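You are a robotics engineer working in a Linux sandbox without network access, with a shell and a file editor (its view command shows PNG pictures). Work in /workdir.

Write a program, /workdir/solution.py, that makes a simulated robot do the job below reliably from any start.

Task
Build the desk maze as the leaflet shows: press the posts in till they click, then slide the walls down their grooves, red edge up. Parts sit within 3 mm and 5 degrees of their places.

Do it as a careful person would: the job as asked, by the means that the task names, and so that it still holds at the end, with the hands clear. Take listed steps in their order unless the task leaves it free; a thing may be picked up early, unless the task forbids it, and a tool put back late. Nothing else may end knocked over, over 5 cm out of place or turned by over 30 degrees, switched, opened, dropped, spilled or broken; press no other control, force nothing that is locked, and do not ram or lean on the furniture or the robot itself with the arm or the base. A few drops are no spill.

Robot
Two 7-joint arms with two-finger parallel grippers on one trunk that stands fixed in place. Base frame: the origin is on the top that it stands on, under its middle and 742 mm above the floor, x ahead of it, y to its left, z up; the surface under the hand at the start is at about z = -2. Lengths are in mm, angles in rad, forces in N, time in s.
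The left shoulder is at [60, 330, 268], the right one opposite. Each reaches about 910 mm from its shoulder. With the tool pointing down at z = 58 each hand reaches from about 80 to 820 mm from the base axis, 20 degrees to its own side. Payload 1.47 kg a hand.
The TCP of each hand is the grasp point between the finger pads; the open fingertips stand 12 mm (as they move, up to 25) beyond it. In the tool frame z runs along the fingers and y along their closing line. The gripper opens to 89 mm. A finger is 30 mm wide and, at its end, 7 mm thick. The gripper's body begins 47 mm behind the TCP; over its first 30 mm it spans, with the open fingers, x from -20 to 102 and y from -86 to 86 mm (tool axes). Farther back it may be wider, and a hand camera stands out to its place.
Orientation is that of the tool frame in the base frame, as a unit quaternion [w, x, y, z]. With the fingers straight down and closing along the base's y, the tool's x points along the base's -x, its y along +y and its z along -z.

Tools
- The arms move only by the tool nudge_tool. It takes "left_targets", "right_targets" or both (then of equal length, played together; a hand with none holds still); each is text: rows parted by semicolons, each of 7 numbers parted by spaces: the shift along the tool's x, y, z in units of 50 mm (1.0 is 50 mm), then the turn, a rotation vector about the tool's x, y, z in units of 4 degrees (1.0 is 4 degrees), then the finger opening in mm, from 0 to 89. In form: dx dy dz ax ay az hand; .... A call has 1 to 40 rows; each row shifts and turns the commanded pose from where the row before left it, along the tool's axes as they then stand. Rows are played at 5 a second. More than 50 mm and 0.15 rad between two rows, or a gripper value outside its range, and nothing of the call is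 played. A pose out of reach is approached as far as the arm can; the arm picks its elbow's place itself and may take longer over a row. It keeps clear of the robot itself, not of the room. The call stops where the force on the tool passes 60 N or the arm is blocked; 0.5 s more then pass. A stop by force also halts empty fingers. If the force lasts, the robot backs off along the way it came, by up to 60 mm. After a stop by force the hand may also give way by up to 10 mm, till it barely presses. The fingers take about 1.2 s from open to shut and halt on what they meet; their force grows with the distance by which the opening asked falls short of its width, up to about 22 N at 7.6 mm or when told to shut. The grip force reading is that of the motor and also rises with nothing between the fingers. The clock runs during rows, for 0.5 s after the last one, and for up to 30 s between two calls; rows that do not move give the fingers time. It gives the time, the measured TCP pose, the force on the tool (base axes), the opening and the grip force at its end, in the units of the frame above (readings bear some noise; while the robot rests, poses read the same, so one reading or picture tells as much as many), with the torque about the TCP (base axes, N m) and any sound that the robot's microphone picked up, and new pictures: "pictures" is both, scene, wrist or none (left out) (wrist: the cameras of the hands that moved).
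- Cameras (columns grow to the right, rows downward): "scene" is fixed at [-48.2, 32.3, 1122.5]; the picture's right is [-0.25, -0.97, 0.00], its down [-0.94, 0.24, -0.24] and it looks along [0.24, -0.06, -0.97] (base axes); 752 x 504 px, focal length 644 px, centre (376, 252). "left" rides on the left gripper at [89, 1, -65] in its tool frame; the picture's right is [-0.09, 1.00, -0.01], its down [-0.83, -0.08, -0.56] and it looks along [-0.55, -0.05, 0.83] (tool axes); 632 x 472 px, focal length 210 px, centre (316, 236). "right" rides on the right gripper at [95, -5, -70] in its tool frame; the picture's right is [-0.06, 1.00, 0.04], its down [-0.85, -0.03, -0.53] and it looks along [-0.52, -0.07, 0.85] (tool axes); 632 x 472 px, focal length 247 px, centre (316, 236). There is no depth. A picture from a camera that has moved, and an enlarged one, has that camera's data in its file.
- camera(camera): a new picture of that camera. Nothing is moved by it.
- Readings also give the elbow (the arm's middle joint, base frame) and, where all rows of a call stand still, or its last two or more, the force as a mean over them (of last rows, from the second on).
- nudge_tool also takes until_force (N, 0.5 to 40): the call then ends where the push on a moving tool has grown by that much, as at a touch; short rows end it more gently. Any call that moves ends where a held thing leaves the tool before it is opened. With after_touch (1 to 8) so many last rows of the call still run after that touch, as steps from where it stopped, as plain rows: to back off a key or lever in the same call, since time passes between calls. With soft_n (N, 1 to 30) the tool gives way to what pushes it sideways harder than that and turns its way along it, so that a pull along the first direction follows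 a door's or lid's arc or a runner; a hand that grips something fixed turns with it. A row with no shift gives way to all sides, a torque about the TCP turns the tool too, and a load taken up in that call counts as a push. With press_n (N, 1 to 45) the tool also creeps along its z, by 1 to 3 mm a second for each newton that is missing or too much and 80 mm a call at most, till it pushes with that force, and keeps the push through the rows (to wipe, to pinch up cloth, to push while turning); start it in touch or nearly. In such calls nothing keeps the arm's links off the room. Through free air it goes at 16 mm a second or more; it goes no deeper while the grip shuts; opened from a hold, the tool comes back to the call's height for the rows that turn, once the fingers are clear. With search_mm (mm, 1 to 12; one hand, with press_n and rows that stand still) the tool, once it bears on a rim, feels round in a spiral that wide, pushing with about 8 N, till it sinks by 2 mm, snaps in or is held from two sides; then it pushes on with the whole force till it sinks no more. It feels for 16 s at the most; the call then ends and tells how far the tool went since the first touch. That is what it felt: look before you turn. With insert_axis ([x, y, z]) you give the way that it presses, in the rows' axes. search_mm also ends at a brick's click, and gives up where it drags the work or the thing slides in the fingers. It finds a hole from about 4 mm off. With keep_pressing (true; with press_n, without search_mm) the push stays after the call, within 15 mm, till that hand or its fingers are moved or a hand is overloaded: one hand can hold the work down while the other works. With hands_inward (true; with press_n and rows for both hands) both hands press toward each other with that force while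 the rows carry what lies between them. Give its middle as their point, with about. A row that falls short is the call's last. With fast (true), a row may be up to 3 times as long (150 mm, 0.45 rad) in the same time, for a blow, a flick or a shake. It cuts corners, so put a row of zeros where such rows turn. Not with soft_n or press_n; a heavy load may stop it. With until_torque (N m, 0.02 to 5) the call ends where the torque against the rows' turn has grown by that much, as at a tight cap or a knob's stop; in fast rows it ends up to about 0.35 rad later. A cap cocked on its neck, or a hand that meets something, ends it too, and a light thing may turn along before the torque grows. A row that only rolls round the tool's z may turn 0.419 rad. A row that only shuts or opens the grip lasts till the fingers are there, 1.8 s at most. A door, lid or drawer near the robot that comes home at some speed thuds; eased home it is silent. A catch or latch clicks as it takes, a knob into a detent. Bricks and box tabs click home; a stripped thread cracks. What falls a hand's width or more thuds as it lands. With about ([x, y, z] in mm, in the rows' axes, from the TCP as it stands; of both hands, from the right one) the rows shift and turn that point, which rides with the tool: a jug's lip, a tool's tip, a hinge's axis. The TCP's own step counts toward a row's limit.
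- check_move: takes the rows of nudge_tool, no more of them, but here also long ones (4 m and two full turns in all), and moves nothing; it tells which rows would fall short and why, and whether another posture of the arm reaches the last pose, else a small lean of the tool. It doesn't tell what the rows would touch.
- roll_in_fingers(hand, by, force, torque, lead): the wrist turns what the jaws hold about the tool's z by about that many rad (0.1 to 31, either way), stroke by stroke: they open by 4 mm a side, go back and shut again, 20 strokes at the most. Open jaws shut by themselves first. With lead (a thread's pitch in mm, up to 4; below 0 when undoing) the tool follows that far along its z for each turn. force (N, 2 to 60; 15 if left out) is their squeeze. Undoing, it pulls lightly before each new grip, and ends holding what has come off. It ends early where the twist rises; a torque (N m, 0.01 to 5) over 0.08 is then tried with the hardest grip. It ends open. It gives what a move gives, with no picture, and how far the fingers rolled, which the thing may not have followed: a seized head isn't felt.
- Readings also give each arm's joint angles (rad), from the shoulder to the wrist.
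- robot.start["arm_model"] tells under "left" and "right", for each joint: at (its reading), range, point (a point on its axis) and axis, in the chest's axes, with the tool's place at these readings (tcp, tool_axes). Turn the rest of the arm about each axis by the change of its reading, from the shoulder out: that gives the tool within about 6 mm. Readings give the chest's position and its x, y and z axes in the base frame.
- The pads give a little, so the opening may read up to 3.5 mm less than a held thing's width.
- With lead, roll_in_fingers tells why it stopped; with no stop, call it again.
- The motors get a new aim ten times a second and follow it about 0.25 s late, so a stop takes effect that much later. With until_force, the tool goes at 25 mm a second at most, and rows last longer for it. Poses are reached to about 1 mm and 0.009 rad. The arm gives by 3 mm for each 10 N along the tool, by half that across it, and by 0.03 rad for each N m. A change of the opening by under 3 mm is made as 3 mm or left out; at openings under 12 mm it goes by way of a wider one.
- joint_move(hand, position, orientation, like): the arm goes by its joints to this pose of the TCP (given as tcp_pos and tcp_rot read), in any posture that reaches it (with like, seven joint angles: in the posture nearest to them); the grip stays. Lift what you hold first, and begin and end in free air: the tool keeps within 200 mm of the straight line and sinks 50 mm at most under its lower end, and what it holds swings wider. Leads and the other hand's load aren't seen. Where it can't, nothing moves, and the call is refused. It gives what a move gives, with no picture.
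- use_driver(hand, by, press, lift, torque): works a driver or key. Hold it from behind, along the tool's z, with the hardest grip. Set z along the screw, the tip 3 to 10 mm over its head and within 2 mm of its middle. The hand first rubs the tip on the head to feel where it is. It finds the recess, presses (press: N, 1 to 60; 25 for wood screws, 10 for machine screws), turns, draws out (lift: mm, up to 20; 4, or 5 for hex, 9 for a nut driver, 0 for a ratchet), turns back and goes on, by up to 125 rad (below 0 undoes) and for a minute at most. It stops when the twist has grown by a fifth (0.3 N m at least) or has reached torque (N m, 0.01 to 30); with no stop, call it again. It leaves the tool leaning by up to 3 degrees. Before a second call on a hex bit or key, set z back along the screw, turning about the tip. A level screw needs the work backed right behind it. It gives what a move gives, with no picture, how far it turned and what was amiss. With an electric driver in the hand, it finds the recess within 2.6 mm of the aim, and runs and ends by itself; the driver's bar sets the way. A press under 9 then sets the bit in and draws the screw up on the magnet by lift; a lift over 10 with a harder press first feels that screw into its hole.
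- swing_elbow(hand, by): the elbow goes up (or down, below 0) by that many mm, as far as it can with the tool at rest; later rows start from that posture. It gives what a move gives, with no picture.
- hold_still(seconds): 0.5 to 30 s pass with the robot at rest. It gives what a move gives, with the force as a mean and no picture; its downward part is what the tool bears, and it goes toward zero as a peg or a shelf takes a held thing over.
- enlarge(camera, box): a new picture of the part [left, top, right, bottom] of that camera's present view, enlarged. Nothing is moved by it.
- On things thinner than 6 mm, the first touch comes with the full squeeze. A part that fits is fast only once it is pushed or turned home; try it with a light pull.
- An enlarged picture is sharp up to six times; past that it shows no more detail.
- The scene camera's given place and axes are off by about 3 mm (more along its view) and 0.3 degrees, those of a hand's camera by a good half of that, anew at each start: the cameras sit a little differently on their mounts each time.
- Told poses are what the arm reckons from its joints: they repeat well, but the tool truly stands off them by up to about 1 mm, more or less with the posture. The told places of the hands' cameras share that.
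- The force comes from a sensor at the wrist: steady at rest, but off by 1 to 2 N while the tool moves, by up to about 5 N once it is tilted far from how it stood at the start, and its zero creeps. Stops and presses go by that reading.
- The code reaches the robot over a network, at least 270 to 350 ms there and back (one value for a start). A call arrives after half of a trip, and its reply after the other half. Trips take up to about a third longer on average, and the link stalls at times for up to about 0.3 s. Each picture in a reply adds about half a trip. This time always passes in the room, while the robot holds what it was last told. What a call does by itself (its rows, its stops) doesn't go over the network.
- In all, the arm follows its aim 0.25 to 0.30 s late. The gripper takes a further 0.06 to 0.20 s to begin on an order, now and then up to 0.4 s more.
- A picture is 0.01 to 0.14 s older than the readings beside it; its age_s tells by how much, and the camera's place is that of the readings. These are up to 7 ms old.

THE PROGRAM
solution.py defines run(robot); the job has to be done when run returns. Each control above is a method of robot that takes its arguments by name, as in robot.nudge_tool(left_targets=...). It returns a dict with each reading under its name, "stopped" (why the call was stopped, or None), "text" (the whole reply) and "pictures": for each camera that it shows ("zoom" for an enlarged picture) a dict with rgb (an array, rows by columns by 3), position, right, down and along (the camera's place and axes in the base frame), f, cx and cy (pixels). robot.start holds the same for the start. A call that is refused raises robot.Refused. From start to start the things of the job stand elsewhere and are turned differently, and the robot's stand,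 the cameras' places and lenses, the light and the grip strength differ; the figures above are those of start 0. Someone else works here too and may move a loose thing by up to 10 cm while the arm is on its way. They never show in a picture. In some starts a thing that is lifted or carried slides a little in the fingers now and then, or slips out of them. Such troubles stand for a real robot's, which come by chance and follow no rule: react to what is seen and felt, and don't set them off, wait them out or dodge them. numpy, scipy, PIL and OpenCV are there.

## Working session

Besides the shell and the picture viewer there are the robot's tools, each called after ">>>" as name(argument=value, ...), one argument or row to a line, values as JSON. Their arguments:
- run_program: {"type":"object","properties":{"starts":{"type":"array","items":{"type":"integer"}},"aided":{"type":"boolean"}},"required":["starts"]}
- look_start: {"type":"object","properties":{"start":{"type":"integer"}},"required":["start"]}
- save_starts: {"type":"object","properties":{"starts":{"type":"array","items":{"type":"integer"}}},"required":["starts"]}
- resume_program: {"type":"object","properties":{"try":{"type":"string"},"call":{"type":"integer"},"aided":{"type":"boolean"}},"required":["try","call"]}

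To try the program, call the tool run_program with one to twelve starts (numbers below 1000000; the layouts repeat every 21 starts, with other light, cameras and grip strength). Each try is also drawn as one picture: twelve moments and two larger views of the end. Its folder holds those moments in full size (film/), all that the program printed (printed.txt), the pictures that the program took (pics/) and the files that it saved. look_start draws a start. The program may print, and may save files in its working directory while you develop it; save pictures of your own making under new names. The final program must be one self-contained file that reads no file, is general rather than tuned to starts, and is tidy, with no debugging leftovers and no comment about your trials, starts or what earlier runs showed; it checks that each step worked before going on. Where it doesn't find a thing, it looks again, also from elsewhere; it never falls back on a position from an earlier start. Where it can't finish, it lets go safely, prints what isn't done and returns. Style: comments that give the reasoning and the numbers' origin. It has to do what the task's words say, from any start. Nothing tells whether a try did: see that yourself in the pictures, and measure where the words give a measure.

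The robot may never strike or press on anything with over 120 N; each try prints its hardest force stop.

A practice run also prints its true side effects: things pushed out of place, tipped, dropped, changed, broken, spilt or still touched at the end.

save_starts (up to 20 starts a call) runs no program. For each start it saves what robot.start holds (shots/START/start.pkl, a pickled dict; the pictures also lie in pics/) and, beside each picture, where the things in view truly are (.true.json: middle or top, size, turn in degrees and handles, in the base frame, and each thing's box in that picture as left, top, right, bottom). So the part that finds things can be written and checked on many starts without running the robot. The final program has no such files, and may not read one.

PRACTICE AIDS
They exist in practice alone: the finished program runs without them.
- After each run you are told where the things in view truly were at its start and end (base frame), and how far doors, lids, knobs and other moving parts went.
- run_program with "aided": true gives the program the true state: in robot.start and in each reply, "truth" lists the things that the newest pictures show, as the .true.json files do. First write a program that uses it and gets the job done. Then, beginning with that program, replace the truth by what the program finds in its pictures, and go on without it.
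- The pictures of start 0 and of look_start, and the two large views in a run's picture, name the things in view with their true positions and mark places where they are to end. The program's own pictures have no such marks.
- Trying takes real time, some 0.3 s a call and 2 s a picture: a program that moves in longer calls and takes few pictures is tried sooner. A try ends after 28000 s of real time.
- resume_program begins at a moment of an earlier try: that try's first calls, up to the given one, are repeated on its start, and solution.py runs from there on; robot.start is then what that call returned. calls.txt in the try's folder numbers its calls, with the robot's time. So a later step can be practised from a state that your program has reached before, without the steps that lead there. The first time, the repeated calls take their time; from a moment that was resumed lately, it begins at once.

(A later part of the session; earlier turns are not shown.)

```bash
cd /workdir; cat src/p5*.py
```

```text
# --------------------------------------------------------------------------- the arms

def finger_solids(tool, opening):
    """The fingers: 7 mm thick over their last 12 mm and 13 mm behind that."""
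    tip, half = fingertip(opening), opening / 2
    return [(tool, box(30, (side * half, side * (half + thick)), (tip - back, tip - front)))
            for side in (-1, 1) for thick, front, back in ((7, 0, 12), (13, 12, 50))]


def hand_solids(tool, opening):
    """The whole hand, as outlined in pictures that the other hand took of it."""
    return finger_solids(tool, opening) + [(tool, bounds) for bounds in (
        box(26, opening + 72, (-32, fingertip(opening) - 38)),  # finger links
        box(20, 116 + 0.68 * opening, (-75, -32)),              # knuckles
        box(52, 100, (-90, -45)),                               # body
        box(76, 104, (-215, -90)),                              # motor and flange
        box((-58, 0), 34, (-120, -78)),                         # plug
        box((0, 114), 48, (-105, -52)))]                        # camera


class Chain:
    """The joints of an arm, as told by robot.start."""

    def __init__(self, start, hand):
        model = start["arm_model"][hand]
        chest = pose(start["chest position"], np.transpose(start["chest axes"]))
        self.rest = np.array(model["at"])
        self.low, self.high = np.transpose(model["range"]) + [[0.03], [-0.03]]
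        self.low[1:3], self.high[2] = (-1.5, -1.2), 1.2  # beyond these the arm folds onto its own column
        self.points = apply(chest, model["point"])
        self.axes = unit(np.array(model["axis"]) @ chest[:3, :3].T)
        self.tool = chest @ pose(model["tcp"], Rotation.from_matrix(np.transpose(model["tool_axes"])).as_matrix())
        self.shoulder = self.points[0]

    def forward(self, joints):
        """The tool's pose, and a point and a direction for each joint's axis."""
        frame, points, axes = np.eye(4), [], []
        for point, axis, angle in zip(self.points, self.axes, joints - self.rest):
            points.append(apply(frame, point))
            axes.append(frame[:3, :3] @ axis)
            spin = rotation(angle * axis)
            frame = frame @ pose(point - spin @ point, spin)
        return frame @ self.tool, np.array(points), np.array(axes)

    def solve(self, target, joints):
        """Joint angles near these for a tool pose, or None. The third joint is spared: the elbow stays up."""
        ease = np.array([1, 1, 0.25, 1, 1, 1, 1])
        for _ in range(30):
            tool, points, axes = self.forward(joints)
            error = np.r_[(target - tool)[:3, 3] / 300, rotation_vector(target @ inverse(tool))]
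            if np.abs(error).max() < 5e-4:
                return joints
            slopes = np.vstack([np.cross(axes, tool[:3, 3] - points).T / 300, axes.T]) * ease
            step = ease * (slopes.T @ np.linalg.solve(slopes @ slopes.T + 1e-4 * np.eye(6), error))
            free = joints + step * min(1, 0.5 / max(np.abs(step).max(), 1e-9))
            joints = np.clip(free, self.low, self.high)
            ease = np.where(joints == free, ease, 0.02)
        return None

    def posture(self, target):
        """An elbow-up posture for a tool pose, or None."""
        outward = bearing(target[:3, 3] - 250 * target[:3, 2] - self.shoulder)  # of the wrist
        seed = np.array([self.axes[0, 2] * outward, 0, 0, 2.4, 0, 0.7, 0])
        tool, _, axes = self.forward(seed)
        spin = Rotation.from_matrix((target @ inverse(tool))[:3, :3]).as_quat()
        roll = wrap(2 * np.arctan2(spin[:3] @ axes[6], spin[3]))
        # Near the ends of its range, the last joint may do better from the other end.
        rolls = (roll, -np.sign(roll) * 2.8)[:1 + (abs(roll) > 2)]
        postures = [self.solve(target, np.r_[seed[:6], roll]) for roll in rolls]
        return min((joints for joints in postures if joints is not None), key=lambda j: abs(j[2]), default=None)

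    def links(self, joints):
        """Solids of the shoulder with the upper arm, and of the forearm with the wrist."""
        _, points, axes = self.forward(joints)
        upper = rod(points[1] + 55 * axes[1], points[1] - 135 * axes[1], 50) + rod(points[1], points[3], 48)
        lower = rod(points[3], points[5], 45) + rod(points[5] - 65 * axes[5], points[5] + 65 * axes[5], 40)
        return upper, lower + rod(points[6] - 60 * axes[6], points[6] + 60 * axes[6], 40)


class Arm:
    """One arm with its gripper and camera. Poses are mended by `offset` on the way in and out."""

    def __init__(self, robot, hand):
        self.robot, self.hand = robot, hand
        self.chain = Chain(robot.start, hand)
        self.offset = self.mount = np.eye(4)
        self.clicked = False
        self.read(robot.start)
        self.aim = self.told  # rows add to the commanded pose, which no reply tells
        self.opening = min(self.width, WIDE)
        self.lens = View(robot.camera(camera=hand)["pictures"][hand])
        self.bracket = inverse(self.told) @ self.lens.told
        self.part = self.held = None  # what it holds, and that part's pose in the tool frame

    @property
    def tool(self):
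        return self.offset @ self.told

    def read(self, reply):
        w, x, y, z = reply[self.hand + "_tcp_rot"]
        self.told = pose(reply[self.hand + "_tcp_pos"], Rotation.from_quat([x, y, z, w]).as_matrix())
        self.joints = np.array(reply[self.hand + "_joint angles"])
        self.width = reply[self.hand + "_grip_width"]
        self.force = np.array(reply[self.hand + "_ft_force"])
        self.clicked |= any(sound in str(reply.get("heard")) for sound in ("snap", "click"))

    def solids(self, tool, opening=None):
        load = [(tool @ self.held, self.part.shape.bounds)] if self.part else []
        return hand_solids(tool, self.width if opening is None else opening) + load

    def over(self, seat):
        """How high the held part is over the pose that it is to have."""
        return (self.tool @ self.held - seat)[2, 3]

    def move(self, control, **arguments):
        try:
            reply = control(**arguments)
        except self.robot.Refused as refusal:
            raise Trouble(f"the {self.hand} arm refused a move: {refusal}") from refusal
        self.read(reply)
        log(None, reply, self.hand)
        return reply

    def swing(self, target, joints):
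        """Go by the joints, to this posture.

        With a load the robot refuses wide swings; those are made in short legs along the same way.
        """
        def leg(goal, posture):
            try:
                reply = self.robot.joint_move(
                    hand=self.hand, position=goal[:3, 3].tolist(), like=posture.tolist(),
                    orientation=np.roll(Rotation.from_matrix(goal[:3, :3]).as_quat(), 1).tolist())
            except self.robot.Refused:
                return False
            self.read(reply)
            log(None, reply, self.hand)
            self.aim = self.told if reply["stopped"] else goal
            if reply["stopped"]:
                raise Trouble(reply["stopped"])
            return True

        stages = list(np.linspace(self.joints, joints, 8)[1:-1]) if self.part else []
        while not leg(inverse(self.offset) @ target, joints):
            if not stages:
                raise Trouble(f"the {self.hand} arm finds no way")
            leg(self.chain.forward(stages[0])[0], stages.pop(0))

    def rows(self, goal, step, rest=0):
        """The straight way to a told pose in rows of at most `step` mm, then `rest` still rows."""
        way, spin = (goal - self.aim)[:3, 3], rotation_vector(inverse(self.aim) @ goal)
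        count = min(int(np.ceil(max(np.linalg.norm(way) / step, np.linalg.norm(spin) / 0.12) - 1e-6)), 40 - rest)
        rows = [np.r_[way @ self.aim[:3, :3] @ rotation(spin * k / count) / 50, spin / (4 * DEG)] / count
                for k in range(count)] + [np.zeros(6)] * max(rest, count == 0)
        text = "; ".join(" ".join(f"{number:.5f}" for number in (*row, self.opening)) for row in rows)
        return {self.hand + "_targets": text}

    def reaches(self, target):
        """Whether the robot itself finds the straight way to this pose open."""
        return "fall short" not in self.robot.check_move(**self.rows(inverse(self.offset) @ target, 20))["text"]

    def glide(self, target, step=40.0, rest=0, **feeling):
        """Go straight. A stop is trouble, except at a touch that the move feels for."""
        goal = inverse(self.offset) @ target
        reply = self.move(self.robot.nudge_tool, **self.rows(goal, step, rest), **feeling)
        stopped = reply["stopped"] or ""
        if "row's line" in stopped:
            line = unit((goal - self.aim)[:3, 3])
            self.aim = shift(*line * (line @ (self.told - goal)[:3, 3])) @ goal
        else:
            self.aim = self.told if stopped else goal
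        if stopped and ("row's line" not in stopped or not feeling):
            raise Trouble(stopped)
        if "out of reach" in reply["text"] and np.linalg.norm((self.told - goal)[:3, 3]) > 3:
            self.aim = self.told
            raise Trouble(f"the {self.hand} hand fell short")

    def rise(self, by, step=40.0, rest=0, **feeling):
        self.glide(shift(z=by) @ self.offset @ self.aim, step, rest, **feeling)

    def touch_down(self, by, force, step=5.0):
        """Sink until the push has grown by `force`; returns how much of the way was left."""
        lowest = self.aim[2, 3] - by
        self.rise(-by, step, until_force=force)
        return self.told[2, 3] - lowest

    def press(self, by, force):
        """From a touch, push straight down with this force on what may give by so much.

        The arm itself gives by 0.3 mm for each newton, and stretches outward by a
        fifth of that, which would drag the board along; the aim makes up for both.
        """
        more = float(np.clip(force - self.force[2], 1, 40))
        inward = unit(np.r_[(self.chain.shoulder - self.told[:3, 3])[:2], 0])
        way = (by + 0.3 * more) * (0.2 * inward - UP)
        self.glide(shift(*way) @ self.offset @ self.aim, step=2.0, until_force=more)

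    def settle(self, target, second_look=None):
        """Come down onto a pose from 18 mm above; halfway, `second_look` may tell a better one.

        By then the joints' friction pulls as it will further down. Most of the error
        that it leaves at a held part's foot is taken out; all of it would overshoot.
        """
        self.glide(shift(z=18) @ target, step=15.0)
        self.glide(shift(z=9) @ target, step=4.0)
        foot = (0, 0, 45)
        better = second_look() if second_look else target
        error = apply(target, foot) - apply(self.tool, foot)
        self.glide(shift(*0.7 * error[:2]) @ better, step=4.0)

    def grip(self, opening):
        if abs(opening - self.opening) > 0.5:
            self.opening = opening
            self.move(self.robot.nudge_tool, **self.rows(self.aim, 1.0, 2))

    def release(self):
        self.part = self.held = None
        self.grip(self.width + 2 * GAP)

    def back_off(self):
        self.glide(self.offset @ self.aim @ shift(z=-STAND_OFF - 15), step=20)

    def look(self, points=None):
        """A new picture, enlarged as far as these points allow."""
        if points is None:
            picture = self.robot.camera(camera=self.hand)["pictures"][self.hand]
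        else:
            self.lens.frame = self.tool @ self.bracket @ self.mount
            size = np.array(self.lens.rgb.shape[1::-1])
            pixels = np.clip(self.lens.project(points), 0, size)
            span = size * np.clip((np.ptp(pixels, axis=0) / size).max() * 1.1, 1 / 6, 0.98)
            corner = np.clip((pixels.min(0) + pixels.max(0) - span) / 2, 0, size - span)
            window = np.round(np.r_[corner, corner + span]).astype(int).tolist()
            picture = self.robot.enlarge(camera=self.hand, box=window)["pictures"]["zoom"]
        view = View(picture, self.offset, self.mount)
        view.hand, view.screens = self.hand, finger_solids(self.tool, self.width + 3)
        return view
```

```bash
cd /workdir; cat src/p7*.py
```

```text
# --------------------------------------------------------------------------- planning

# A way for an arm to get to a tool pose: straight down from `hover`, where its posture
# is `joints`, while the other arm stands in its resting place number `rest`.
Approach = collections.namedtuple("Approach", "cost arm tool hover joints rest")

# A grasp on a part as it lies: whether by its ends instead of its sides, half turns of the
# hand, its lean along the pads, the angle by which the pads have to turn the part square,
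# how far off the middle, and the gap beside each finger.
Grasp = collections.namedtuple("Grasp", "endwise flip lean askew offset gap")


def upright(frame):
    """Which axis of a pose stands most upright."""
    return np.abs(frame[2, :3]).argmax()


def alike(a, b, within=0.5):
    """Whether two poses are turned about the same."""
    return np.linalg.norm(rotation_vector(inverse(a) @ b)) < within


def squared(shape, held):
    """A part's pose in the hand once the pads have turned it square and centred it."""
    closing = np.abs(held[1, :3]).argmax()
    normal = held[:3, closing] * np.sign(held[1, closing])
    spin = unit(np.cross(normal, (0, 1, 0))) * np.arccos(min(normal[1], 1))
    held = swung(held, (0, 0, fingertip(WIDTH) - 9), spin)
    return shift(y=-apply(held, shape.bounds.mean(0))[1]) @ held


def grasp_pose(part, grasp):
    """The tool's pose and opening for a grasp; then the part's width and pose in the hand."""
    frame, bounds, size = part.frame, part.shape.bounds, part.shape.size
    thin, long = sorted({0, 1, 2} - {upright(frame)}, key=lambda k: size[k])
    closing, along = (long, thin) if grasp.endwise else (thin, long)
    point = frame[:3, 3] + grasp.offset * frame[:3, along] + bounds[:, closing].mean() * frame[:3, closing]
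    # The fingers reach 18 mm down a tall part, and to just over the foot of a low one.
    half = np.abs(frame[2, :3]) @ (bounds[1] * (np.arange(3) != long))
    point[2] += max(half - 18, 1.2 - half + 15 * abs(np.sin(grasp.lean)))
    tool = downward(point, bearing(frame[:, closing]) + (grasp.flip - 0.5) * np.pi, grasp.lean)
    # Taken askew, a standing part tips into line with the pads, and a lying one swivels.
    tool = swung(tool, point + 9 * UP, grasp.askew * (frame[:3, along] if upright(frame) == 2 else UP))
    slant = np.arccos(min(abs(tool[:, 1] @ frame[:, closing]), 1))
    opening = size[closing] + 30 * np.tan(slant) + 2 * grasp.gap
    tool = tool @ shift(z=-fingertip(max(size[closing], 18)))
    return tool, min(opening, WIDE), size[closing], squared(part.shape, inverse(tool) @ frame)


def grasps(part):
    """The grasps worth trying on a part: [(cost, Grasp)]."""
    standing = upright(part.frame) == 2
    # A part that lies is taken at one end, which leaves room for the other hand.
    offsets = {("wall", True): (0, 10, -10, 20, -20, 32, -32, 42, -42), ("wall", False): (30, -30, 38, -38, 15, -15, 0),
               ("post", True): (0,), ("post", False): (-15, -19, -12, -8, 0, 15)}[part.shape.kind, standing]
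    holds = [(False, offset, abs(offset - offsets[0]) / 60) for offset in offsets]
    if part.shape.kind == "post" and not standing:
        holds += [(True, offset, 1.0) for offset in (0, 11, -11)]
    leans = np.array([0, 8, -8, 15, -15, 25, -25, 35, -35, 43, -43]) * DEG
    skews = np.array([0, 12, -12, 24, -24]) * DEG
    return [(cost + abs(lean) * (3 if standing else 7) + 10 * abs(askew) + (GAP - gap) / 6,
             Grasp(endwise, flip, lean, askew, offset, gap))
            for (endwise, offset, cost), flip, lean, askew, gap
            in itertools.product(holds, (0, 1), leans, skews, (GAP, 3.0))]


def purchase(shape, held, width):
    """The area, in square mm, that a pad has in common with the side of the part's body."""
    x, z = np.mgrid[-14.5:15, -24.5:0]
    points = apply(inverse(held), np.stack([x, 0 * x, z + fingertip(width)], -1))
    return (np.abs(points) < shape.bounds[1]).all(-1).sum()


def handovers(shape, held, width):
    """Grips from the red side for a second hand: [(cost, its pose in the first hand's frame)]."""
    giver = hand_solids(np.eye(4), width + 2 * GAP) + finger_solids(np.eye(4), width)
    depths, offsets, rolls = (((15, 12, 9), (0, 5, -5), 4) if shape.kind == "post"
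                              else ((18,), (0, 10, -10, 20, -20), 2))
    options = []
    for depth, offset, roll in itertools.product(depths, offsets, range(rolls)):
        taker = (held @ turn(z=roll * 2 * np.pi / rolls) @ shift(offset, 0, shape.bounds[1, 2] - depth)
                 @ turn(y=np.pi) @ shift(z=-fingertip(WIDTH)))
        if -0.85 < taker[2, 2] < 0.75:  # the hands meet at 40 to 150 degrees
            opened = hand_solids(taker, np.ptp(shape.bounds[:, 1]) + 2 * GAP)
            if clearance(giver, opened[:4] + [grown(solid, 5) for solid in opened[4:]]) > 2.5:
                options.append(((depths[0] - depth) / 4 + abs(offset) / 15 + 1 - abs(taker[1, 1]), taker))
    return sorted(options, key=lambda option: option[0])


def fit_to_build(shape, held):
    """Whether a part is held from its red side and squarely enough to be put in."""
    lean, offset = (17 * DEG, 23) if shape.kind == "wall" else (35 * DEG, 25)
    return held[2, 2] < -np.cos(lean) and abs(held[0, 3]) < offset


class Planner:
    """Chooses grasps and postures that keep the arms clear of the desk and of each other."""

    def __init__(self, arms):
        self.arms = arms
        self.desk = None
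        self.passing_costs = {}
        self.rests = {hand: [] for hand in HANDS}  # (tool, joints)
        self.resting = {hand: [] for hand in HANDS}  # the arm's solids there, with the berth that the robot keeps
        for hand, outward in itertools.product(HANDS, np.array([15, 45, 75]) * DEG):
            chain = arms[hand].chain
            place = apply(shift(*chain.shoulder[:2]) @ turn(z=SIDE[hand] * outward), (250, 0, 300))
            tool = downward(place, SIDE[hand] * (outward - 105 * DEG))
            joints = chain.posture(tool)
            self.rests[hand].append((tool, joints))
            self.resting[hand].append([grown(solid, 25) for solid in sum(chain.links(joints), hand_solids(tool, WIDE))])

    def approach(self, arm, tool, opening, lift=None, limit=np.inf):
        """The cheapest Approach to a tool pose, or None if none costs less than `limit`."""
        desk = self.desk
        hover = shift(z=desk.board.table + HOVER - tool[2, 3] if lift is None else lift) @ tool
        moving = hand_solids(tool, opening) + hand_solids(hover, opening)
        room = [clearance(moving, desk.stand) - 13]  # the robot keeps its hands some 15 mm off its own body
        low = arm.chain.posture(tool) if room[0] > 0 else None
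        high = None if low is None else arm.chain.solve(hover, low)
        if high is None:
            return None
        for joints, place in ((low, tool), (high, hover)):
            upper, lower = arm.chain.links(joints)
            room += [clearance(hand_solids(place, opening), upper) - 13, clearance(lower, desk.stand) - 4]
            moving += lower
        room = min(*room, clearance(moving, [desk.leaflet]) + 5)
        # Tight places, a twisted upper arm and joints near their limits are best avoided.
        strain = max(12 - room, 0) / 3 + abs(low[2]) + 2 * max(abs(low[6]) - 2.7, 0) + max(1.6 - low[3], 0)
        best = None
        for rest, other in enumerate(self.resting[OTHER[arm.hand]]):
            if room <= 0 or strain + 0.3 * rest >= limit:
                break
            spare = clearance(moving, other)
            cost = strain + 0.3 * rest + (30 - spare) / 7
            if spare > 0 and cost < limit:
                best, limit = Approach(cost, arm, tool, hover, high, rest), cost
        return best

    def finger_cost(self, part, tool, opening):
        """What speaks against lowering the open hand over a part; infinite if it would touch."""
        desk = self.desk
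        things = desk.things(but=part)
        hand = hand_solids(tool, opening)
        if clearance(hand, things) < 0.3:
            return np.inf
        on_table = desk.level(part.frame[:3, 3]) == desk.board.table
        tips = apply(tool, [(x, side * (opening / 2 + y), fingertip(opening))
                            for x in range(-16, 17, 4) for side in (-1, 1) for y in (2, 5, 8)])
        clutter = 1 - desk.mat.bare(tips).mean() if on_table and tips[:, 2].min() < desk.board.z - 4 else 0
        return max(5 - clearance(hand, things[2 - on_table:]), 0) / 2 + 3 * clutter

    def pick(self, part, limit, hovering=None):
        """The cheapest way under `limit` to take a part, as (Approach, Grasp), or None.

        An arm that is `hovering` over the part already is favoured, turned as it is.
        """
        choices = []
        for hand, (cost, grasp) in itertools.product(HANDS, grasps(part)):
            far = np.linalg.norm(part.frame[:2, 3] - self.arms[hand].chain.shoulder[:2]) / 500
            failed = sum(part.failures[trait] for trait in (hand, *enumerate(grasp), (hand, grasp)))
            choices.append((cost + far + failed, hand, grasp))
        best = None
        for cost, hand, grasp in sorted(choices):
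            if cost >= limit:
                break
            tool, opening, width, held = grasp_pose(part, grasp)
            cost += max(120 / (purchase(part.shape, held, width) + 1) - 1, 0) ** 2 * 4
            cost += 1.2 * (hovering is not None and not (hovering.hand == hand and alike(hovering.tool, tool)))
            cost += self.finger_cost(part, tool, opening) if cost < limit else 0
            if cost < limit and not fit_to_build(part.shape, held):
                # It needs the other hand or, failing that, has to be set down and taken anew.
                key = part.shape.kind, tuple(np.round(held[:3] * (10, 10, 10, 1)).flat)
                if key not in self.passing_costs:
                    self.passing_costs[key] = min([4, *(extra for extra, _ in handovers(part.shape, held, width))])
                cost += self.passing_costs[key]
            way = self.approach(self.arms[hand], tool, opening, limit=limit - cost) if cost < limit else None
            if way:
                best, limit = (way._replace(cost=cost + way.cost), grasp), cost + way.cost - 0.1
        return best

    def dragging(self, part):
        """For a part that cannot be grasped: (Approach of shut fingertips onto its top, where to drag it), or None."""
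        things = self.desk.things(but=part)[1:] + self.desk.stand
        # Thinned, a part neither touches what it rests on nor what it leans against.
        core = grown(part.solid, -2.5)[1]
        around = [solid for solid in things if solid[0][2, 3] > self.desk.level(part.frame[:3, 3])]
        ways = []
        for angle, length in itertools.product(np.arange(12) * np.pi / 6, (15, 30, 45)):
            way = length * np.array([np.cos(angle), np.sin(angle), 0])
            path = [(shift(*(k * way)) @ part.frame, core) for k in (0.2, 0.4, 0.6, 0.8, 1)]
            if clearance(path, things) > min(clearance([(part.frame, core)], things), 0) - 0.1:
                ways.append((length / 8 - clearance(path[-1:], around) + 10 * part.failures[angle], angle, *way))
        top = part.frame[:3, 3] + UP * (part.shape.bounds[1] / np.abs(part.frame[2, :3]).clip(0.01)).min()
        along = bearing(part.frame[:, part.shape.size.argmax()])
        for (_, angle, *way), hand, flip, lean in itertools.product(sorted(ways), HANDS, range(4), (0, 0.5, -0.5)):
            tool = downward(top, along + flip * np.pi / 2, lean) @ shift(z=-fingertip(0))
            if clearance(hand_solids(tool, 0) + hand_solids(shift(*way) @ tool, 0), things) > 1:
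                first, last = (self.approach(self.arms[hand], end, 0, limit=3) for end in (tool, shift(*way) @ tool))
                if first and last:
                    part.failures[angle] += 1  # should it take a second drag, that one goes another way
                    return first, way
        return None

    def placing(self, arm, place):
        """(Approach, the part's final pose) for putting in what the arm holds, or None."""
        kind, options = arm.part.shape.kind, []
        turns = 4 if kind == "post" else 2
        for k in range(turns if fit_to_build(arm.part.shape, arm.held) else 0):
            seat = self.desk.seat(kind, place) @ turn(z=k * 2 * np.pi / turns)
            tool = seat @ inverse(arm.held)
            way = self.approach(arm, tool, arm.width + 2 * GAP)
            if way and clearance(hand_solids(tool, arm.width + 2 * GAP), [self.desk.slab(), *self.desk.maze()]) > 1:
                options.append((way.cost + abs(way.joints[6] - arm.joints[6]) / 10, way, seat))
        return min(options, key=lambda option: option[0])[1:] if options else None

    def meeting(self, giver):
        """Approaches of the giving and of the taking hand for a hand-over, or None.

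        The hands lean toward each other over the board, where nothing tall stands.
        """
        taker, options = self.arms[OTHER[giver.hand]], []
        for extra, relative in handovers(giver.part.shape, giver.held, giver.width)[:4]:
            down, across = unit(relative[:3, 2] + UP), SIDE[giver.hand] * unit(relative[:3, 2] - UP)
            pair = pose(giver.held[:3, 3], np.column_stack([np.cross(down, across), across, -down]))
            height = HOVER + 60 * (relative[2, 2] < -0.6)  # nearly level hands need more room below
            for ahead, yaw in itertools.product((340, 300, 390), (0, 0.35, -0.35)):
                tool = shift(ahead, 0, self.desk.board.table + height) @ turn(z=yaw) @ inverse(pair)
                ways = (self.approach(giver, tool, giver.width, 0),
                        self.approach(taker, tool @ relative @ shift(z=-STAND_OFF), WIDTH + 2 * GAP, 0))
                both = hand_solids(tool, giver.width) + hand_solids(tool @ relative, WIDTH)
                if all(ways) and clearance(both, self.desk.things()) > 8:
                    options.append((extra + abs(yaw) + ways[0].cost + ways[1].cost, ways))
        return min(options, key=lambda option: option[0])[1] if options else None

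    def viewpoint(self, point, height, heading):
        """An Approach from which an empty hand sees a point, facing near `heading`; or None."""
        hands = sorted(HANDS, key=lambda hand: -SIDE[hand] * point[1])
        for back, swerve, hand in itertools.product((0, 90, 180), (0, 1, -1, 2, -2, 3), hands):
            arm = self.arms[hand]
            tool = downward((*point[:2], self.desk.board.table + height), heading + swerve) @ shift(x=back)
            arm.lens.frame = tool @ arm.bracket
            if not arm.part and arm.lens.shows(point, [self.desk.leaflet, *self.desk.stand], border=40).all():
                way = self.approach(arm, tool, WIDE, 0, limit=1.3)
                if way:
                    return way
        return None

    def route(self, arm, tool, joints):
        """How high to lift before and after a move by the joints: (start, end, the end's joints)."""
        things = self.desk.things()
        for height in (HOVER, HOVER + 60, HOVER + 120, HOVER + 180):
            start, end = (shift(z=max(self.desk.board.table + height - frame[2, 3], 0)) @ frame
                          for frame in (arm.tool, tool))
            first, last = arm.chain.solve(start, arm.joints), arm.chain.solve(end, joints)
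            if first is None or last is None:
                continue
            room = [clearance(arm.solids(arm.chain.forward(between)[0]), things)
                    for between in np.linspace(first, last, 20)]
            if min(room) > min(20, room[0] - 2, room[-1] - 2):
                return start, end, last
        raise Trouble(f"the {arm.hand} arm has no clear way")

    def free_spot(self, arm):
        """An Approach for setting the held part down level on bare mat, with room around it."""
        desk, shape = self.desk, arm.part.shape
        top = -np.eye(3)[upright(arm.held)] * np.sign(arm.held[2, upright(arm.held)])
        level = np.array([np.roll(top, 1), np.cross(top, np.roll(top, 1)), top])
        if shape.kind == "post" and top[2]:  # aslant, so that it keels over between the pads
            level = (downward((0, 0, 0), 0, -0.6) @ arm.held)[:3, :3]
        height = -(corners(shape.bounds) @ level[2]).min()
        room = ndimage.distance_transform_edt(ndimage.binary_closing(desk.mat.seen, iterations=2)) * Mat.STEP
        spots = []
        for cell in np.argwhere(room[::15, ::15] > 45) * 15:
            point = apply(desk.mat.plane, [*(cell[::-1] * Mat.STEP - Mat.HALF), height])
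            reach = min(np.linalg.norm(point[:2] - other.chain.shoulder[:2]) for other in self.arms.values())
            if 300 < reach < 520 and point[0] > 150:
                spots.append((np.linalg.norm(point - arm.tool[:3, 3]) - 8 * min(room[tuple(cell)], 70), *point))
        for (_, *point), yaw in itertools.product(sorted(spots), np.arange(4) * np.pi / 2):
            frame = shift(*point) @ turn(z=yaw) @ pose(axes=level)
            tool = frame @ inverse(arm.held)
            if clearance(arm.solids(tool, arm.width + 2 * GAP), desk.things()[1:]) > 20:
                way = self.approach(arm, tool, arm.width + 2 * GAP, limit=1.3)
                if way:
                    return way
        raise Trouble("there is no free spot on the table")
```

```bash
cd /workdir; sed -n 1,300p src/p8*.py
```

```text
# ---------------------------------------------------------------------------- the job

# Places from which to search the table, to either side of the board and in its axes.
SEARCH_GRID = (70, 20), (330, 60), (300, -140), (130, -220), (500, 120), (500, -140)


class Builder:
    """Carries out the job step by step, looking and feeling as it goes."""

    def __init__(self, robot):
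        self.arms = {hand: Arm(robot, hand) for hand in HANDS}
        self.planner = Planner(self.arms)
        self.desk = None
        self.plan = []
        self.losses = []  # places near which a part was last known to be
        self.searches = 0
        self.unchecked = None  # (arm, pose) of a part that is going in, or has just gone in
        self.went_home = False  # whether that part was heard or felt to go home

    # Getting about

    def travel(self, arm, tool, joints):
        """Bring a hand to a pose in free air."""
        near = np.abs(joints - arm.joints).max() < 0.3 and apart(arm.tool, tool) < 40
        if self.desk is None:  # before the survey the hands stay high
            arm.swing(tool, joints)
        elif near:
            arm.glide(tool)
        else:
            start, end, last = self.planner.route(arm, tool, joints)
            if start[2, 3] > arm.tool[2, 3] + 5:
                arm.rise(start[2, 3] - arm.tool[2, 3])
            arm.swing(end, last)
            if end[2, 3] > tool[2, 3] + 1:
                arm.glide(tool)

    def rest(self, arm, number=0):
        tool, joints = self.planner.rests[arm.hand][number]
        if np.abs(joints - arm.joints).max() > 0.3 or np.linalg.norm((tool - arm.tool)[:3, 3]) > 10:
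            self.travel(arm, tool, joints)

    def go(self, way):
        self.rest(self.arms[OTHER[way.arm.hand]], way.rest)
        self.travel(way.arm, way.hover, way.joints)

    def look_from(self, arm, tool):
        """A picture from a pose well above the table, or None if the arm cannot get there."""
        joints = arm.chain.posture(tool)
        if joints is None:
            return None
        self.travel(arm, tool, joints)
        return arm.look()

    # Finding things

    def survey(self):
        """Find the board, calibrate the cameras on it, and take note of all else."""
        for arm in self.arms.values():
            arm.grip(WIDE)
            if arm.tool[2, 3] < 290:
                arm.rise(300 - arm.tool[2, 3])
            self.rest(arm)
        views, board = [], None
        # Each hand looks over its half of the table, inward and outward; then again from elsewhere.
        for ahead, height in ((300, 300), (350, 260), (320, 340)):
            for hand, arm in self.arms.items():
                for aside, heading in ((430, -90), (200, -90), (380, 100)):
                    tool = downward((ahead, SIDE[hand] * aside, height), SIDE[hand] * heading * DEG)
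                    views += filter(None, [self.look_from(arm, tool)])
                self.rest(arm)
            sightings = [(find_board(view, BOARD_THICK), view) for view in views]
            sightings = [(apart(guess.frame, view.frame), guess) for guess, view in sightings if guess]
            if sightings:
                board = min(sightings, key=lambda sighting: sighting[0])[1]
                break
        if board is None:
            raise Trouble("the board is not to be found")
        board = self.retry(lambda attempt: self.calibrate(board, views, attempt))
        self.desk = self.planner.desk = Desk(board, [arm.chain.shoulder for arm in self.arms.values()], views)
        for view in views:
            self.desk.notice(view, view.on_level(view.centre, view.eye[2] / 2), 380)
        self.plan = self.retry(self.read_leaflet)

    @staticmethod
    def retry(step, attempts=4):
        for attempt in range(attempts - 1):
            try:
                return step(attempt)
            except Trouble as trouble:
                print(f"Looking again: {trouble}")
        return step(attempts - 1)

    def calibrate(self, board, views, attempt):
        """Each hand sees the board from three places and feels its height; all views are then mended."""
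        close, touched = [], {}
        for hand, arm in self.arms.items():
            self.rest(self.arms[OTHER[hand]])
            heading = bearing(board.frame[:3, 3] - arm.chain.shoulder) + SIDE[hand] * (0.8 + 0.1 * attempt)
            for along, about in ((-90, 0), (90, 0), (0, np.pi)):
                place = apply(board.frame, (SIDE[hand] * along, -10, 160 + 15 * attempt))
                close += filter(None, [self.look_from(arm, downward(place, heading + about))])
            arm.grip(30)
            arm.rise(board.z + fingertip(30) + 22 - arm.tool[2, 3])
            if arm.touch_down(50, force=3.0, step=2.0) < 2:
                raise Trouble("the board is not to be felt")
            touched[hand] = arm.told[2, 3] - fingertip(30)
            arm.opening = WIDE
            arm.rise(200)
        board, corrections = calibrate(close, board, touched)
        views += close
        for hand, arm in self.arms.items():
            arm.offset, arm.mount = corrections[hand]
        for view in views:
            view.frame = corrections[view.hand][0] @ view.told @ corrections[view.hand][1]
        log("board", board.numbers, touched, [(a.offset[:3, 3], a.mount[:3, 3]) for a in self.arms.values()])
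        return board

    def read_leaflet(self, attempt):
        """The walls of the leaflet's plan, in the order of its steps."""
        sheet, bounds = self.desk.leaflet
        arm = self.arms[HANDS[(attempt + 1) % 2]]
        self.rest(self.arms[OTHER[arm.hand]])
        place = self.desk.board.frame @ shift(70 - 25 * attempt, 70, 250)
        self.look_from(arm, downward(place[:3, 3], self.desk.board.yaw + np.pi / 2, -0.55))
        middle = bounds.mean(0)
        for across, up in ((1, 0), (0, 0), (1, 1), (0, 1)):  # quarter by quarter, till the plan shows
            quarter = box((middle[0], bounds[across, 0]), (middle[1], bounds[up, 1]), 0)
            try:
                walls = read_plan(arm.look(apply(sheet, corners(quarter))), sheet)
            except Trouble:
                continue
            if all(edge in walls for edge in EDGES if leaflet_step(edge) > 3):  # a maze is closed all round
                log("plan", [w for w in walls if leaflet_step(w) == 3])
                return sorted(walls, key=leaflet_step)
        raise Trouble("the leaflet's plan is not to be read")

    def look_over(self, point, height=230):
        """Bring a camera over a place on the table, from another side than last time; returns its arm or None."""
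        self.searches += 1
        way = self.planner.viewpoint(point, height, 2.4 * self.searches)
        if way:
            self.go(way)
            way.arm.grip(WIDE)
        return way and way.arm

    def search(self, kind, point):
        """Look for parts around a place. While one is missing, all that is white gets a closer look."""
        desk, point = self.desk, np.r_[point[:2], self.desk.board.table]
        arm = self.look_over(point)
        if arm is None:
            return
        view = arm.look()
        desk.notice(view, point, 260)
        needed = len(NODES if kind == "post" else self.plan) - len(desk.built[kind])
        log("search", kind, point, needed, len(desk.parts(kind)), [f[:2, 3] for f in desk.suspects(view, kind, point)], pic=(view, desk.shapes[kind], pose(point), _dump(self)))
        for frame in desk.suspects(view, kind, point)[:4]:
            if len(desk.parts(kind)) < needed or desk.level(frame[:3, 3]) == desk.board.z:
                part = Part(desk.shapes[kind], frame)
                if self.examine(arm, part):
                    desk.loose.append(part)

    def find_board_again(self):
        """Measure the board's place anew by its posts' red tops, in case it has been pushed."""
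        old = self.desk.board
        arm = self.look_over(old.frame[:3, 3], 260)
        view = arm and arm.look()
        guess = view and find_board(view, old.z)
        guess = Board(*guess.numbers[:4], old.scale) if guess else old
        tops = [(node, find_mark(view, guess, node, True)) for node in self.desk.built["post"] if view]
        tops = [(node, top) for node, top in tops if top is not None]
        if len(tops) >= 3:
            def placed(x):
                return Board(x[0], x[1], old.z, x[2], old.scale)

            self.desk.board = placed(least_squares(
                lambda x: np.ravel([(placed(x).at(node)[:3, 3] - top)[:2] for node, top in tops]),
                guess.numbers[[0, 1, 3]], loss="soft_l1").x)
            log("board again", self.desk.board.numbers)

    def examine(self, arm, part):
        """Find a part's exact pose in an enlarged picture; returns whether it is there."""
        desk, shape = self.desk, part.shape
        view = arm.look(apply(part.frame, corners(grown(part.solid, 8 + shape.size.max() / 5)[1])))
        others = desk.things(but=part)[2:]
        frame, share = locate_part(view, shape, part.frame, desk.levels_near(part.frame), others + desk.stand)
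        log("examine", shape.kind, frame[:3, 3], (frame - part.frame)[:3, 3], frame[2, :3], share, pic=(view, shape, frame, part.frame, np.eye(4), desk.levels_near(part.frame), others + desk.stand))
        if share < FITS or clearance([(frame, shape.bounds)], others) < -5:
            return False
        part.frame, part.distance = frame, 0.0
        return True

    def inspect(self, arm, also=(), too_high=None):
        """Measure how the part sits in the hand, in a picture that shows the points `also` too.

        One camera tells distance poorly. A touch that has shown the part to be lower
        than thought by `too_high` settles it.
        """
        shape, tool = arm.part.shape, arm.tool
        guess, axes, spread = tool @ arm.held, tool[:3, :3], (1.4, 1.4, 1.4, 0.005, 0.02, 0.01)
        view = arm.look([*apply(guess, corners(grown(arm.part.solid, 7)[1])), *also])
        ray = unit(guess[:3, 3] - view.eye)
        if too_high is not None:
            guess, spread = shift(*(-too_high * ray / ray[2])) @ guess, (3, 1.4, 0.1, 0.005, 0.08, 0.01)
            axes = np.column_stack([np.cross(tool[:3, 1], UP), tool[:3, 1], UP])
        frame, share = fit_part(view, shape, [guess], axes, spread)
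        log("inspect", shape.kind, (inverse(tool) @ frame - arm.held)[:3, 3], rotation_vector(inverse(tool) @ frame @ inverse(arm.held)) / DEG, share, pic=(view, shape, frame, guess, tool))
        if too_high is None and share < 0.75:  # it may have slid or turned between the pads
            guesses = [nudged(guess, axes, np.r_[depth * ray @ axes * (1, 0, 1), 0, pitch, 0])
                       for depth in (0, -8, 8) for pitch in np.arange(-36, 37, 6) * DEG]
            slid, support = fit_part(view, shape, guesses, axes, (16, 1.4, 16, 0.005, 0.1, 0.01), tries=3)
            if support > share + 0.1:
                frame, share = slid, support
                log("SLID", shape.kind, (inverse(tool) @ frame - arm.held)[:3, 3], rotation_vector(inverse(tool) @ frame @ inverse(arm.held)) / DEG, share, pic=(view, shape, frame, guess, tool))
        if share < 0.45:
            raise Trouble(f"the {shape.kind} in the {arm.hand} hand is not to be made out")
        arm.held = inverse(tool) @ frame
        return view

    def around(self, node):
        """Points that frame a socket, or the top of the post in it."""
        return apply(self.desk.board.at(node, HEIGHT * (node in self.desk.built["post"])), corners(box(28, 28, 0)))

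    def sight(self, view, node):
        """How far a socket, or the post in it, is from where it should be."""
        mark = find_mark(view, self.desk.board, node, node in self.desk.built["post"])
        if mark is None:
            log("unseen", node, pic=(view, self.desk.shapes["post"], self.desk.seat("post", node)))
            raise Lost(f"the place {node} of the board is not to be seen")
        return (mark - self.desk.board.at(node)[:3, 3]) * (1, 1, 0)

    # Handling parts

    def choose(self, parts):
        """The part that is easiest to take: (part, Approach, Grasp), or None."""
        for limit in (3, 20):  # the awkward grasps are many, so they are weighed only when no easy one is left
            best = None
            for part in sorted(parts, key=lambda part: part.cost):
                choice = self.planner.pick(part, limit)
                part.cost = choice[0].cost if choice else max(part.cost, limit)
                if choice:
                    best, limit = (part, *choice), min(part.cost, 3)
            if best:
                return best
        return None

    def drag(self, part):
        """Draw a part that is hemmed in toward the open, with the fingertips on its top."""
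        dragging = self.planner.dragging(part)
        self.desk.loose.remove(part)
        self.losses.append(part.frame[:3, 3])
        if dragging is None:
            raise Trouble(f"a {part.shape.kind} lies where no hand gets at it")
        way, by = dragging
        arm = way.arm
        log("drag", part.frame[:3, 3], by, arm.hand)
        self.go(way)
        arm.grip(0)
        arm.glide(shift(z=HEIGHT) @ way.tool, step=20)
        arm.touch_down(HEIGHT + 5, force=3.0, step=2.5)
        log("on it", (arm.tool - way.tool)[:3, 3])
        if arm.tool[2, 3] < way.tool[2, 3] + 10:
            arm.rise(-2)  # which makes some 5 N
            arm.glide(shift(*by) @ arm.offset @ arm.aim, step=4.0, until_force=8.0)
        log("dragged", (arm.tool - way.tool)[:3, 3], arm.force)
        arm.rise(way.hover[2, 3] - arm.tool[2, 3], step=20)

    def fetch(self, kind):
        """Pick up a part of this kind."""
        desk = self.desk
        places = list(apply(desk.mat.plane, [(side * x, y, 0) for x, y in SEARCH_GRID for side in (1, -1)]))
        while self.losses or not desk.parts(kind):
            if not (self.losses or places):
                desk.dismissed.clear()
                raise Trouble(f"no {kind} is to be found")
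            self.search(kind, (self.losses or places).pop(0))
        # What lies on the board would be in the way, so it goes first.
        parts = [part for part in desk.parts(kind) if desk.level(part.frame[:3, 3]) == desk.board.z]
        parts = parts or desk.parts(kind)
        choice = self.choose(parts)
        if choice is None:
            return self.drag(parts[0])
        part, way, grasp = choice
        for _ in range(3):  # a close look may call for another grasp, which needs its own look
            arm = way.arm
            log("fetch", kind, part.frame[:3, 3], arm.hand, way.cost, grasp, way.rest, way.joints)
            try:
                self.go(way)
                arm.grip(max(arm.opening, 50))
                desk.notice(arm.look(), part.frame[:3, 3], 130)
                if not self.examine(arm, part):
                    desk.loose.remove(part)
                    desk.dismissed.append(part.frame)
                    self.losses.append(part.frame[:3, 3])
                    raise Trouble(f"there is no {kind} where one was seen")
                choice = self.planner.pick(part, 20, hovering=arm)
                if choice is None:
                    raise Trouble(f"there is no room to grasp a {kind}")
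                way, grasp = choice
```

```bash
cd /workdir; sed -n 300,600p src/p8*.py
```

```text
                way, grasp = choice
                if way.arm is arm and alike(arm.tool, way.hover):
                    return self.take(part, way, grasp)
            except Trouble:
                part.failures.update({arm.hand: 0.4, (arm.hand, grasp): 2, **dict.fromkeys(enumerate(grasp), 0.3)})
                raise
        raise Trouble(f"no grasp on a {kind} stands up to a second look")

    def take(self, part, way, grasp):
        arm = way.arm
        tool, opening, width, held = grasp_pose(part, grasp)
        log("take", arm.hand, way.cost, grasp, way.rest)
        self.rest(self.arms[OTHER[arm.hand]], way.rest)
        arm.grip(opening)
        if not arm.reaches(tool):
            raise Trouble(f"the {arm.hand} hand cannot get down to a {part.shape.kind}")
        # Fast to just over the tallest things, then feeling the way down between them.
        arm.settle(shift(z=self.desk.level(part.frame[:3, 3]) + 1.1 * HEIGHT + 42 - tool[2, 3]) @ tool)
        short = arm.touch_down(arm.tool[2, 3] - tool[2, 3], force=4.0)
        if short > 3.5:
            part.distance = np.inf
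            raise Trouble("the fingers came down on something")
        arm.grip(0)
        log("gripped", short, arm.width, width, (arm.tool - tool)[:3, 3])
        if not -3.5 < arm.width - width < 1.5:  # the pads give by up to 3.5 mm
            arm.grip(opening)
            part.distance = np.inf
            raise Trouble(f"the fingers have missed the {part.shape.kind}")
        self.desk.loose.remove(part)
        missed = (inverse(arm.tool) @ tool)[:3, 3]
        arm.part, arm.held = part, shift(missed[0], 0, missed[2]) @ held
        arm.rise(way.hover[2, 3] - arm.tool[2, 3], step=20)

    def hand_over(self, giver, ways):
        taker = ways[1].arm
        self.travel(giver, ways[0].tool, ways[0].joints)
        self.inspect(giver)
        options = [giver.tool @ relative for _, relative in handovers(giver.part.shape, giver.held, giver.width)]
        target = next((tool for tool in options if alike(ways[1].tool, tool, 0.25)), None)
        if target is None:
            return  # the part has shifted so much that this has to be planned anew
        width = np.ptp(giver.part.shape.bounds[:, 1])
        taker.grip(width + 2 * GAP)
        self.travel(taker, target @ shift(z=-STAND_OFF), ways[1].joints)
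        taker.glide(target @ shift(z=-22), step=12)
        taker.glide(target, step=4, until_force=5.0)
        if np.linalg.norm((taker.tool - target)[:3, 3]) > 2.5:
            taker.back_off()
            raise Trouble("the hands have touched")
        taker.grip(0)
        log("taken", taker.width, (inverse(target) @ taker.tool)[:3, 3], rotation_vector(inverse(target) @ taker.tool) / DEG)
        if not -3.5 < taker.width - width < 1.5:
            taker.grip(width + 2 * GAP)
            taker.back_off()
            raise Trouble("the second hand has missed the part")
        taker.part, taker.held = giver.part, squared(giver.part.shape, inverse(taker.tool) @ giver.tool @ giver.held)
        giver.release()
        giver.back_off()

    def set_down(self, arm):
        """Put the held part on a free spot of the table."""
        way = self.planner.free_spot(arm)
        log("set down", way.tool[:3, 3])
        self.go(way)
        arm.glide(shift(z=25) @ way.tool)
        arm.touch_down(27, force=3.0, step=3.0)
        self.desk.loose.append(Part(arm.part.shape, way.tool @ arm.held))
        arm.release()
        arm.rise(way.hover[2, 3] - arm.tool[2, 3], step=20)

    def lower(self, arm, seat, forces, proud):
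        """Feel the held part down into its seat. If it stays prouder than this, it is kept in hand."""
        self.unchecked, arm.clicked = (arm, seat), False
        for force in forces:
            if not arm.clicked and arm.over(seat) > 2:
                arm.touch_down(arm.over(seat) + 1 + 0.3 * force, force, step=2.5)
                log("lowered", force, (arm.tool @ arm.held - seat)[:3, 3], arm.force)
        if not arm.clicked and arm.over(seat) > proud:
            self.unchecked = None
            raise Trouble(f"the {arm.part.shape.kind} does not go down")

    def press_post(self, way, seat, node):
        """Press the held post into a socket till it clicks."""
        arm, peg = way.arm, PEG * self.desk.board.scale
        # With the peg on the board just behind the socket, one picture gives the exact way between them.
        behind = shift(*(12 * np.cross(way.tool[:3, 1], UP) + peg * UP)) @ seat
        arm.glide(shift(z=25) @ behind @ inverse(arm.held), step=20)
        view = self.inspect(arm, self.around(node))
        if not alike(seat @ inverse(arm.held), way.tool, 0.1):
            raise Trouble("the post has turned in the fingers")
        self.sight(view, node)
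        arm.glide(shift(z=8) @ behind @ inverse(arm.held), step=12)
        arm.touch_down(16, force=3.0, step=1.5)
        log("felt", arm.over(behind))
        if abs(arm.over(behind)) > 6:
            raise Trouble("the peg does not touch the board where it should")
        off = self.sight(self.inspect(arm, self.around(node), too_high=arm.over(behind)), node)
        log("socket", node, arm.hand, off)
        self.desk.follow(off)
        seat = shift(*off) @ seat
        arm.rise(10)
        arm.settle(shift(z=peg + 2) @ seat @ inverse(arm.held))
        log("settled", (arm.tool @ arm.held - seat)[:3, 3], rotation_vector(arm.tool @ arm.held @ inverse(seat)) / DEG)
        self.lower(arm, seat, (4.0, 12.0), proud=peg / 2)  # the harder push lets the taper do its work
        for force in (18.0, 30.0, 42.0):  # no harder than it takes, and not once the post slides in the fingers
            if not arm.clicked and arm.over(seat) > -3:
                arm.press(max(arm.over(seat), 0) + 3, force)
                log("pressed", force, arm.clicked, (arm.tool @ arm.held - seat)[:3, 3], arm.force)
        self.went_home = arm.clicked
        arm.release()

    def slide_wall(self, way, seat, edge):
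        """Slide the held wall down between two posts."""
        arm, board = way.arm, self.desk.board
        entry = shift(z=HEIGHT * board.scale + 2)
        # From 65 mm to the side the camera sees both posts past the wall and the fingers.
        aside = 65 * seat[:3, 1] * np.copysign(1, seat[:3, 1] @ (board.frame - seat)[:3, 3])
        arm.glide(shift(*(aside + 23 * UP)) @ entry @ way.tool, step=20)
        self.inspect(arm)
        if not alike(seat @ inverse(arm.held), way.tool, 0.1):
            raise Trouble("the wall has turned in the fingers")
        near, far = sorted(edge, key=lambda node: -board.at(node)[:, 3] @ way.tool[:, 0])
        offs = {node: self.sight(arm.look(self.around(node)), node) for node in edge}
        span = (board.at(far) - board.at(near))[:3, 3]
        seat = swung(seat, board.at(near)[:3, 3], np.cross(span, offs[far] - offs[near]) / (span @ span))
        log("tops", edge, arm.hand, offs[near], offs[far])

        def second_look():
            """The wall's near end and its post are close together now, unless the one hides the other."""
            view = self.inspect(arm, self.around(near))
            view.screens.append((arm.tool @ arm.held, arm.part.shape.bounds))
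            top = find_mark(view, board, near, True, reach=3.0)
            if top is not None:
                offs[near][:2] = top[:2] - board.at(near)[:2, 3]
            log("near", top is not None, offs[near])
            return shift(*offs[near]) @ entry @ seat @ inverse(arm.held)

        arm.settle(shift(*offs[near]) @ entry @ seat @ inverse(arm.held), second_look)
        self.desk.follow(offs[near])
        seat = shift(*offs[near]) @ seat
        log("settled", (arm.tool @ arm.held - seat)[:3, 3] @ seat[:3, :3], rotation_vector(arm.tool @ arm.held @ inverse(seat)) / DEG @ seat[:3, :3])
        self.lower(arm, seat, (4.0 + 3 * arm.part.setbacks,), proud=8)
        self.went_home = abs(arm.over(seat)) < 1.5
        arm.release()

    def sits_right(self, view, kind, place):
        """Whether a view shows a part's red top at its place; seen aslant, one that stands proud is off."""
        board = self.desk.board
        if kind == "post":
            top = find_mark(view, board, place, True)
            log("sits", None if top is None else top - board.at(place, HEIGHT)[:3, 3])
            return top is not None and apart(pose(top), board.at(place)) < 2
        top = apply(self.desk.seat(kind, place), [board.scale * np.array([x, y, HEIGHT / 2])
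                                                  for x in range(-38, 39, 4) for y in (-3, 0, 3)])
        columns, rows = view.project(top[view.shows(top)]).round().astype(int).T
        log("sits", len(rows), (redness(view.rgb[rows, columns]) > 0.35).mean())
        return len(rows) > 20 and (redness(view.rgb[rows, columns]) > 0.35).mean() > 0.9

    def push_home(self, arm, kind, seat):
        """Press on a part's top with shut fingertips; returns whether they feel it at its height."""
        arm.grip(0)
        top = seat[:3, 3] + UP * self.desk.shapes[kind].bounds[1, 2]
        tool = downward(top, bearing(-arm.tool[:, 0])) @ shift(z=-fingertip(0))
        arm.glide(shift(z=25) @ tool, step=15)
        height = arm.touch_down(30, force=3.0, step=2.0) - 5
        if height > -2:
            arm.press(height + 4, 42.0 if kind == "post" else 15.0)
            arm.rise(tool[2, 3] + max(height, 0) + 5 - (arm.offset @ arm.aim)[2, 3], step=10)
            height = arm.touch_down(arm.tool[2, 3] - tool[2, 3] + 5, force=3.0, step=2.0) - 5
        log("pushed", height)
        arm.rise(40)
        return abs(height) < 1.5

    def check(self, kind, place):
        """See that the part just let go of is home; press it home if it is not."""
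        arm, seat = self.unchecked
        arm.rise(self.desk.board.z + HEIGHT + 65 - arm.tool[2, 3], step=15)
        view = arm.look(apply(seat, corners(grown((seat, self.desk.shapes[kind].bounds), 8)[1])))
        home = self.went_home and self.sits_right(view, kind, place) or self.push_home(arm, kind, seat)
        self.unchecked, self.went_home = None, False
        if not home:
            self.losses.append(seat[:3, 3])
            raise Trouble(f"the {kind} has not gone home")
        self.desk.built[kind].append(place)

    def advance(self, kind, place):
        """Take the next step toward having a part at this place."""
        arm = next((arm for arm in self.arms.values() if arm.part), None)
        if self.unchecked:
            self.check(kind, place)
        elif arm is None:
            self.fetch(kind)
        elif arm.part.setbacks > 3:  # a new grip is worth a try
            self.set_down(arm)
        elif placing := self.planner.placing(arm, place):
            self.go(placing[0])
            (self.press_post if kind == "post" else self.slide_wall)(*placing, place)
        elif meeting := self.planner.meeting(arm):
            self.rest(meeting[1].arm)
            self.hand_over(arm, meeting)
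        else:
            self.set_down(arm)

    def recover(self):
        """After trouble: find out what the hands still hold, and lift them clear."""
        for arm in self.arms.values():
            if arm.part and self.unchecked:  # it may be fast in the board, which would come along
                arm.release()
            elif arm.part:
                arm.rise(0, rest=4)
                arm.part.setbacks += 1
                if arm.width < WIDTH / 3:
                    print(f"A {arm.part.shape.kind} has slipped out of the {arm.hand} hand.")
                    self.losses.append(arm.tool[:3, 3])
                    arm.release()
            if arm.tool[2, 3] < self.desk.board.table + HOVER - 20:
                arm.rise(self.desk.board.table + HOVER - arm.tool[2, 3], step=15)

    def put(self, kind, place):
        """Keep at it until a part of this kind sits at its place."""
        trouble = None
        for _ in range(40):
            try:
                if trouble:
                    self.recover()
                if isinstance(trouble, Lost):
                    self.find_board_again()
                trouble = None
                self.advance(kind, place)
            except Trouble as error:
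                trouble = error
                print(f"Trying again: {error}")
            if place in self.desk.built[kind]:
                log("BUILT", kind, place)
                return
        raise Trouble(f"the {kind} at {place} would not go in")

    def build(self):
        self.survey()
        for node in SOCKETS:
            self.put("post", node)
        for edge in self.plan:
            self.put("wall", edge)

    def finish(self):
        """Put down whatever is still held and take the hands away."""
        for arm in sorted(self.arms.values(), key=lambda arm: arm.part is None):
            try:
                if self.desk:
                    self.recover()
                if arm.part:
                    self.set_down(arm)
                self.rest(arm)
            except Trouble as trouble:
                print(f"The {arm.hand} hand stays where it is: {trouble}")


def run(robot):
    builder = Builder(robot)
    try:
        builder.build()
        print("The maze is built.")
    except Trouble as trouble:
        built = builder.desk.built if builder.desk else {"post": [], "wall": []}
        print(f"Not finished: {trouble}.")
        print("Posts missing:", [node for node in SOCKETS if node not in built["post"]])
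        print("Walls missing:", [edge for edge in builder.plan if edge not in built["wall"]] or "all")
    builder.finish()
```

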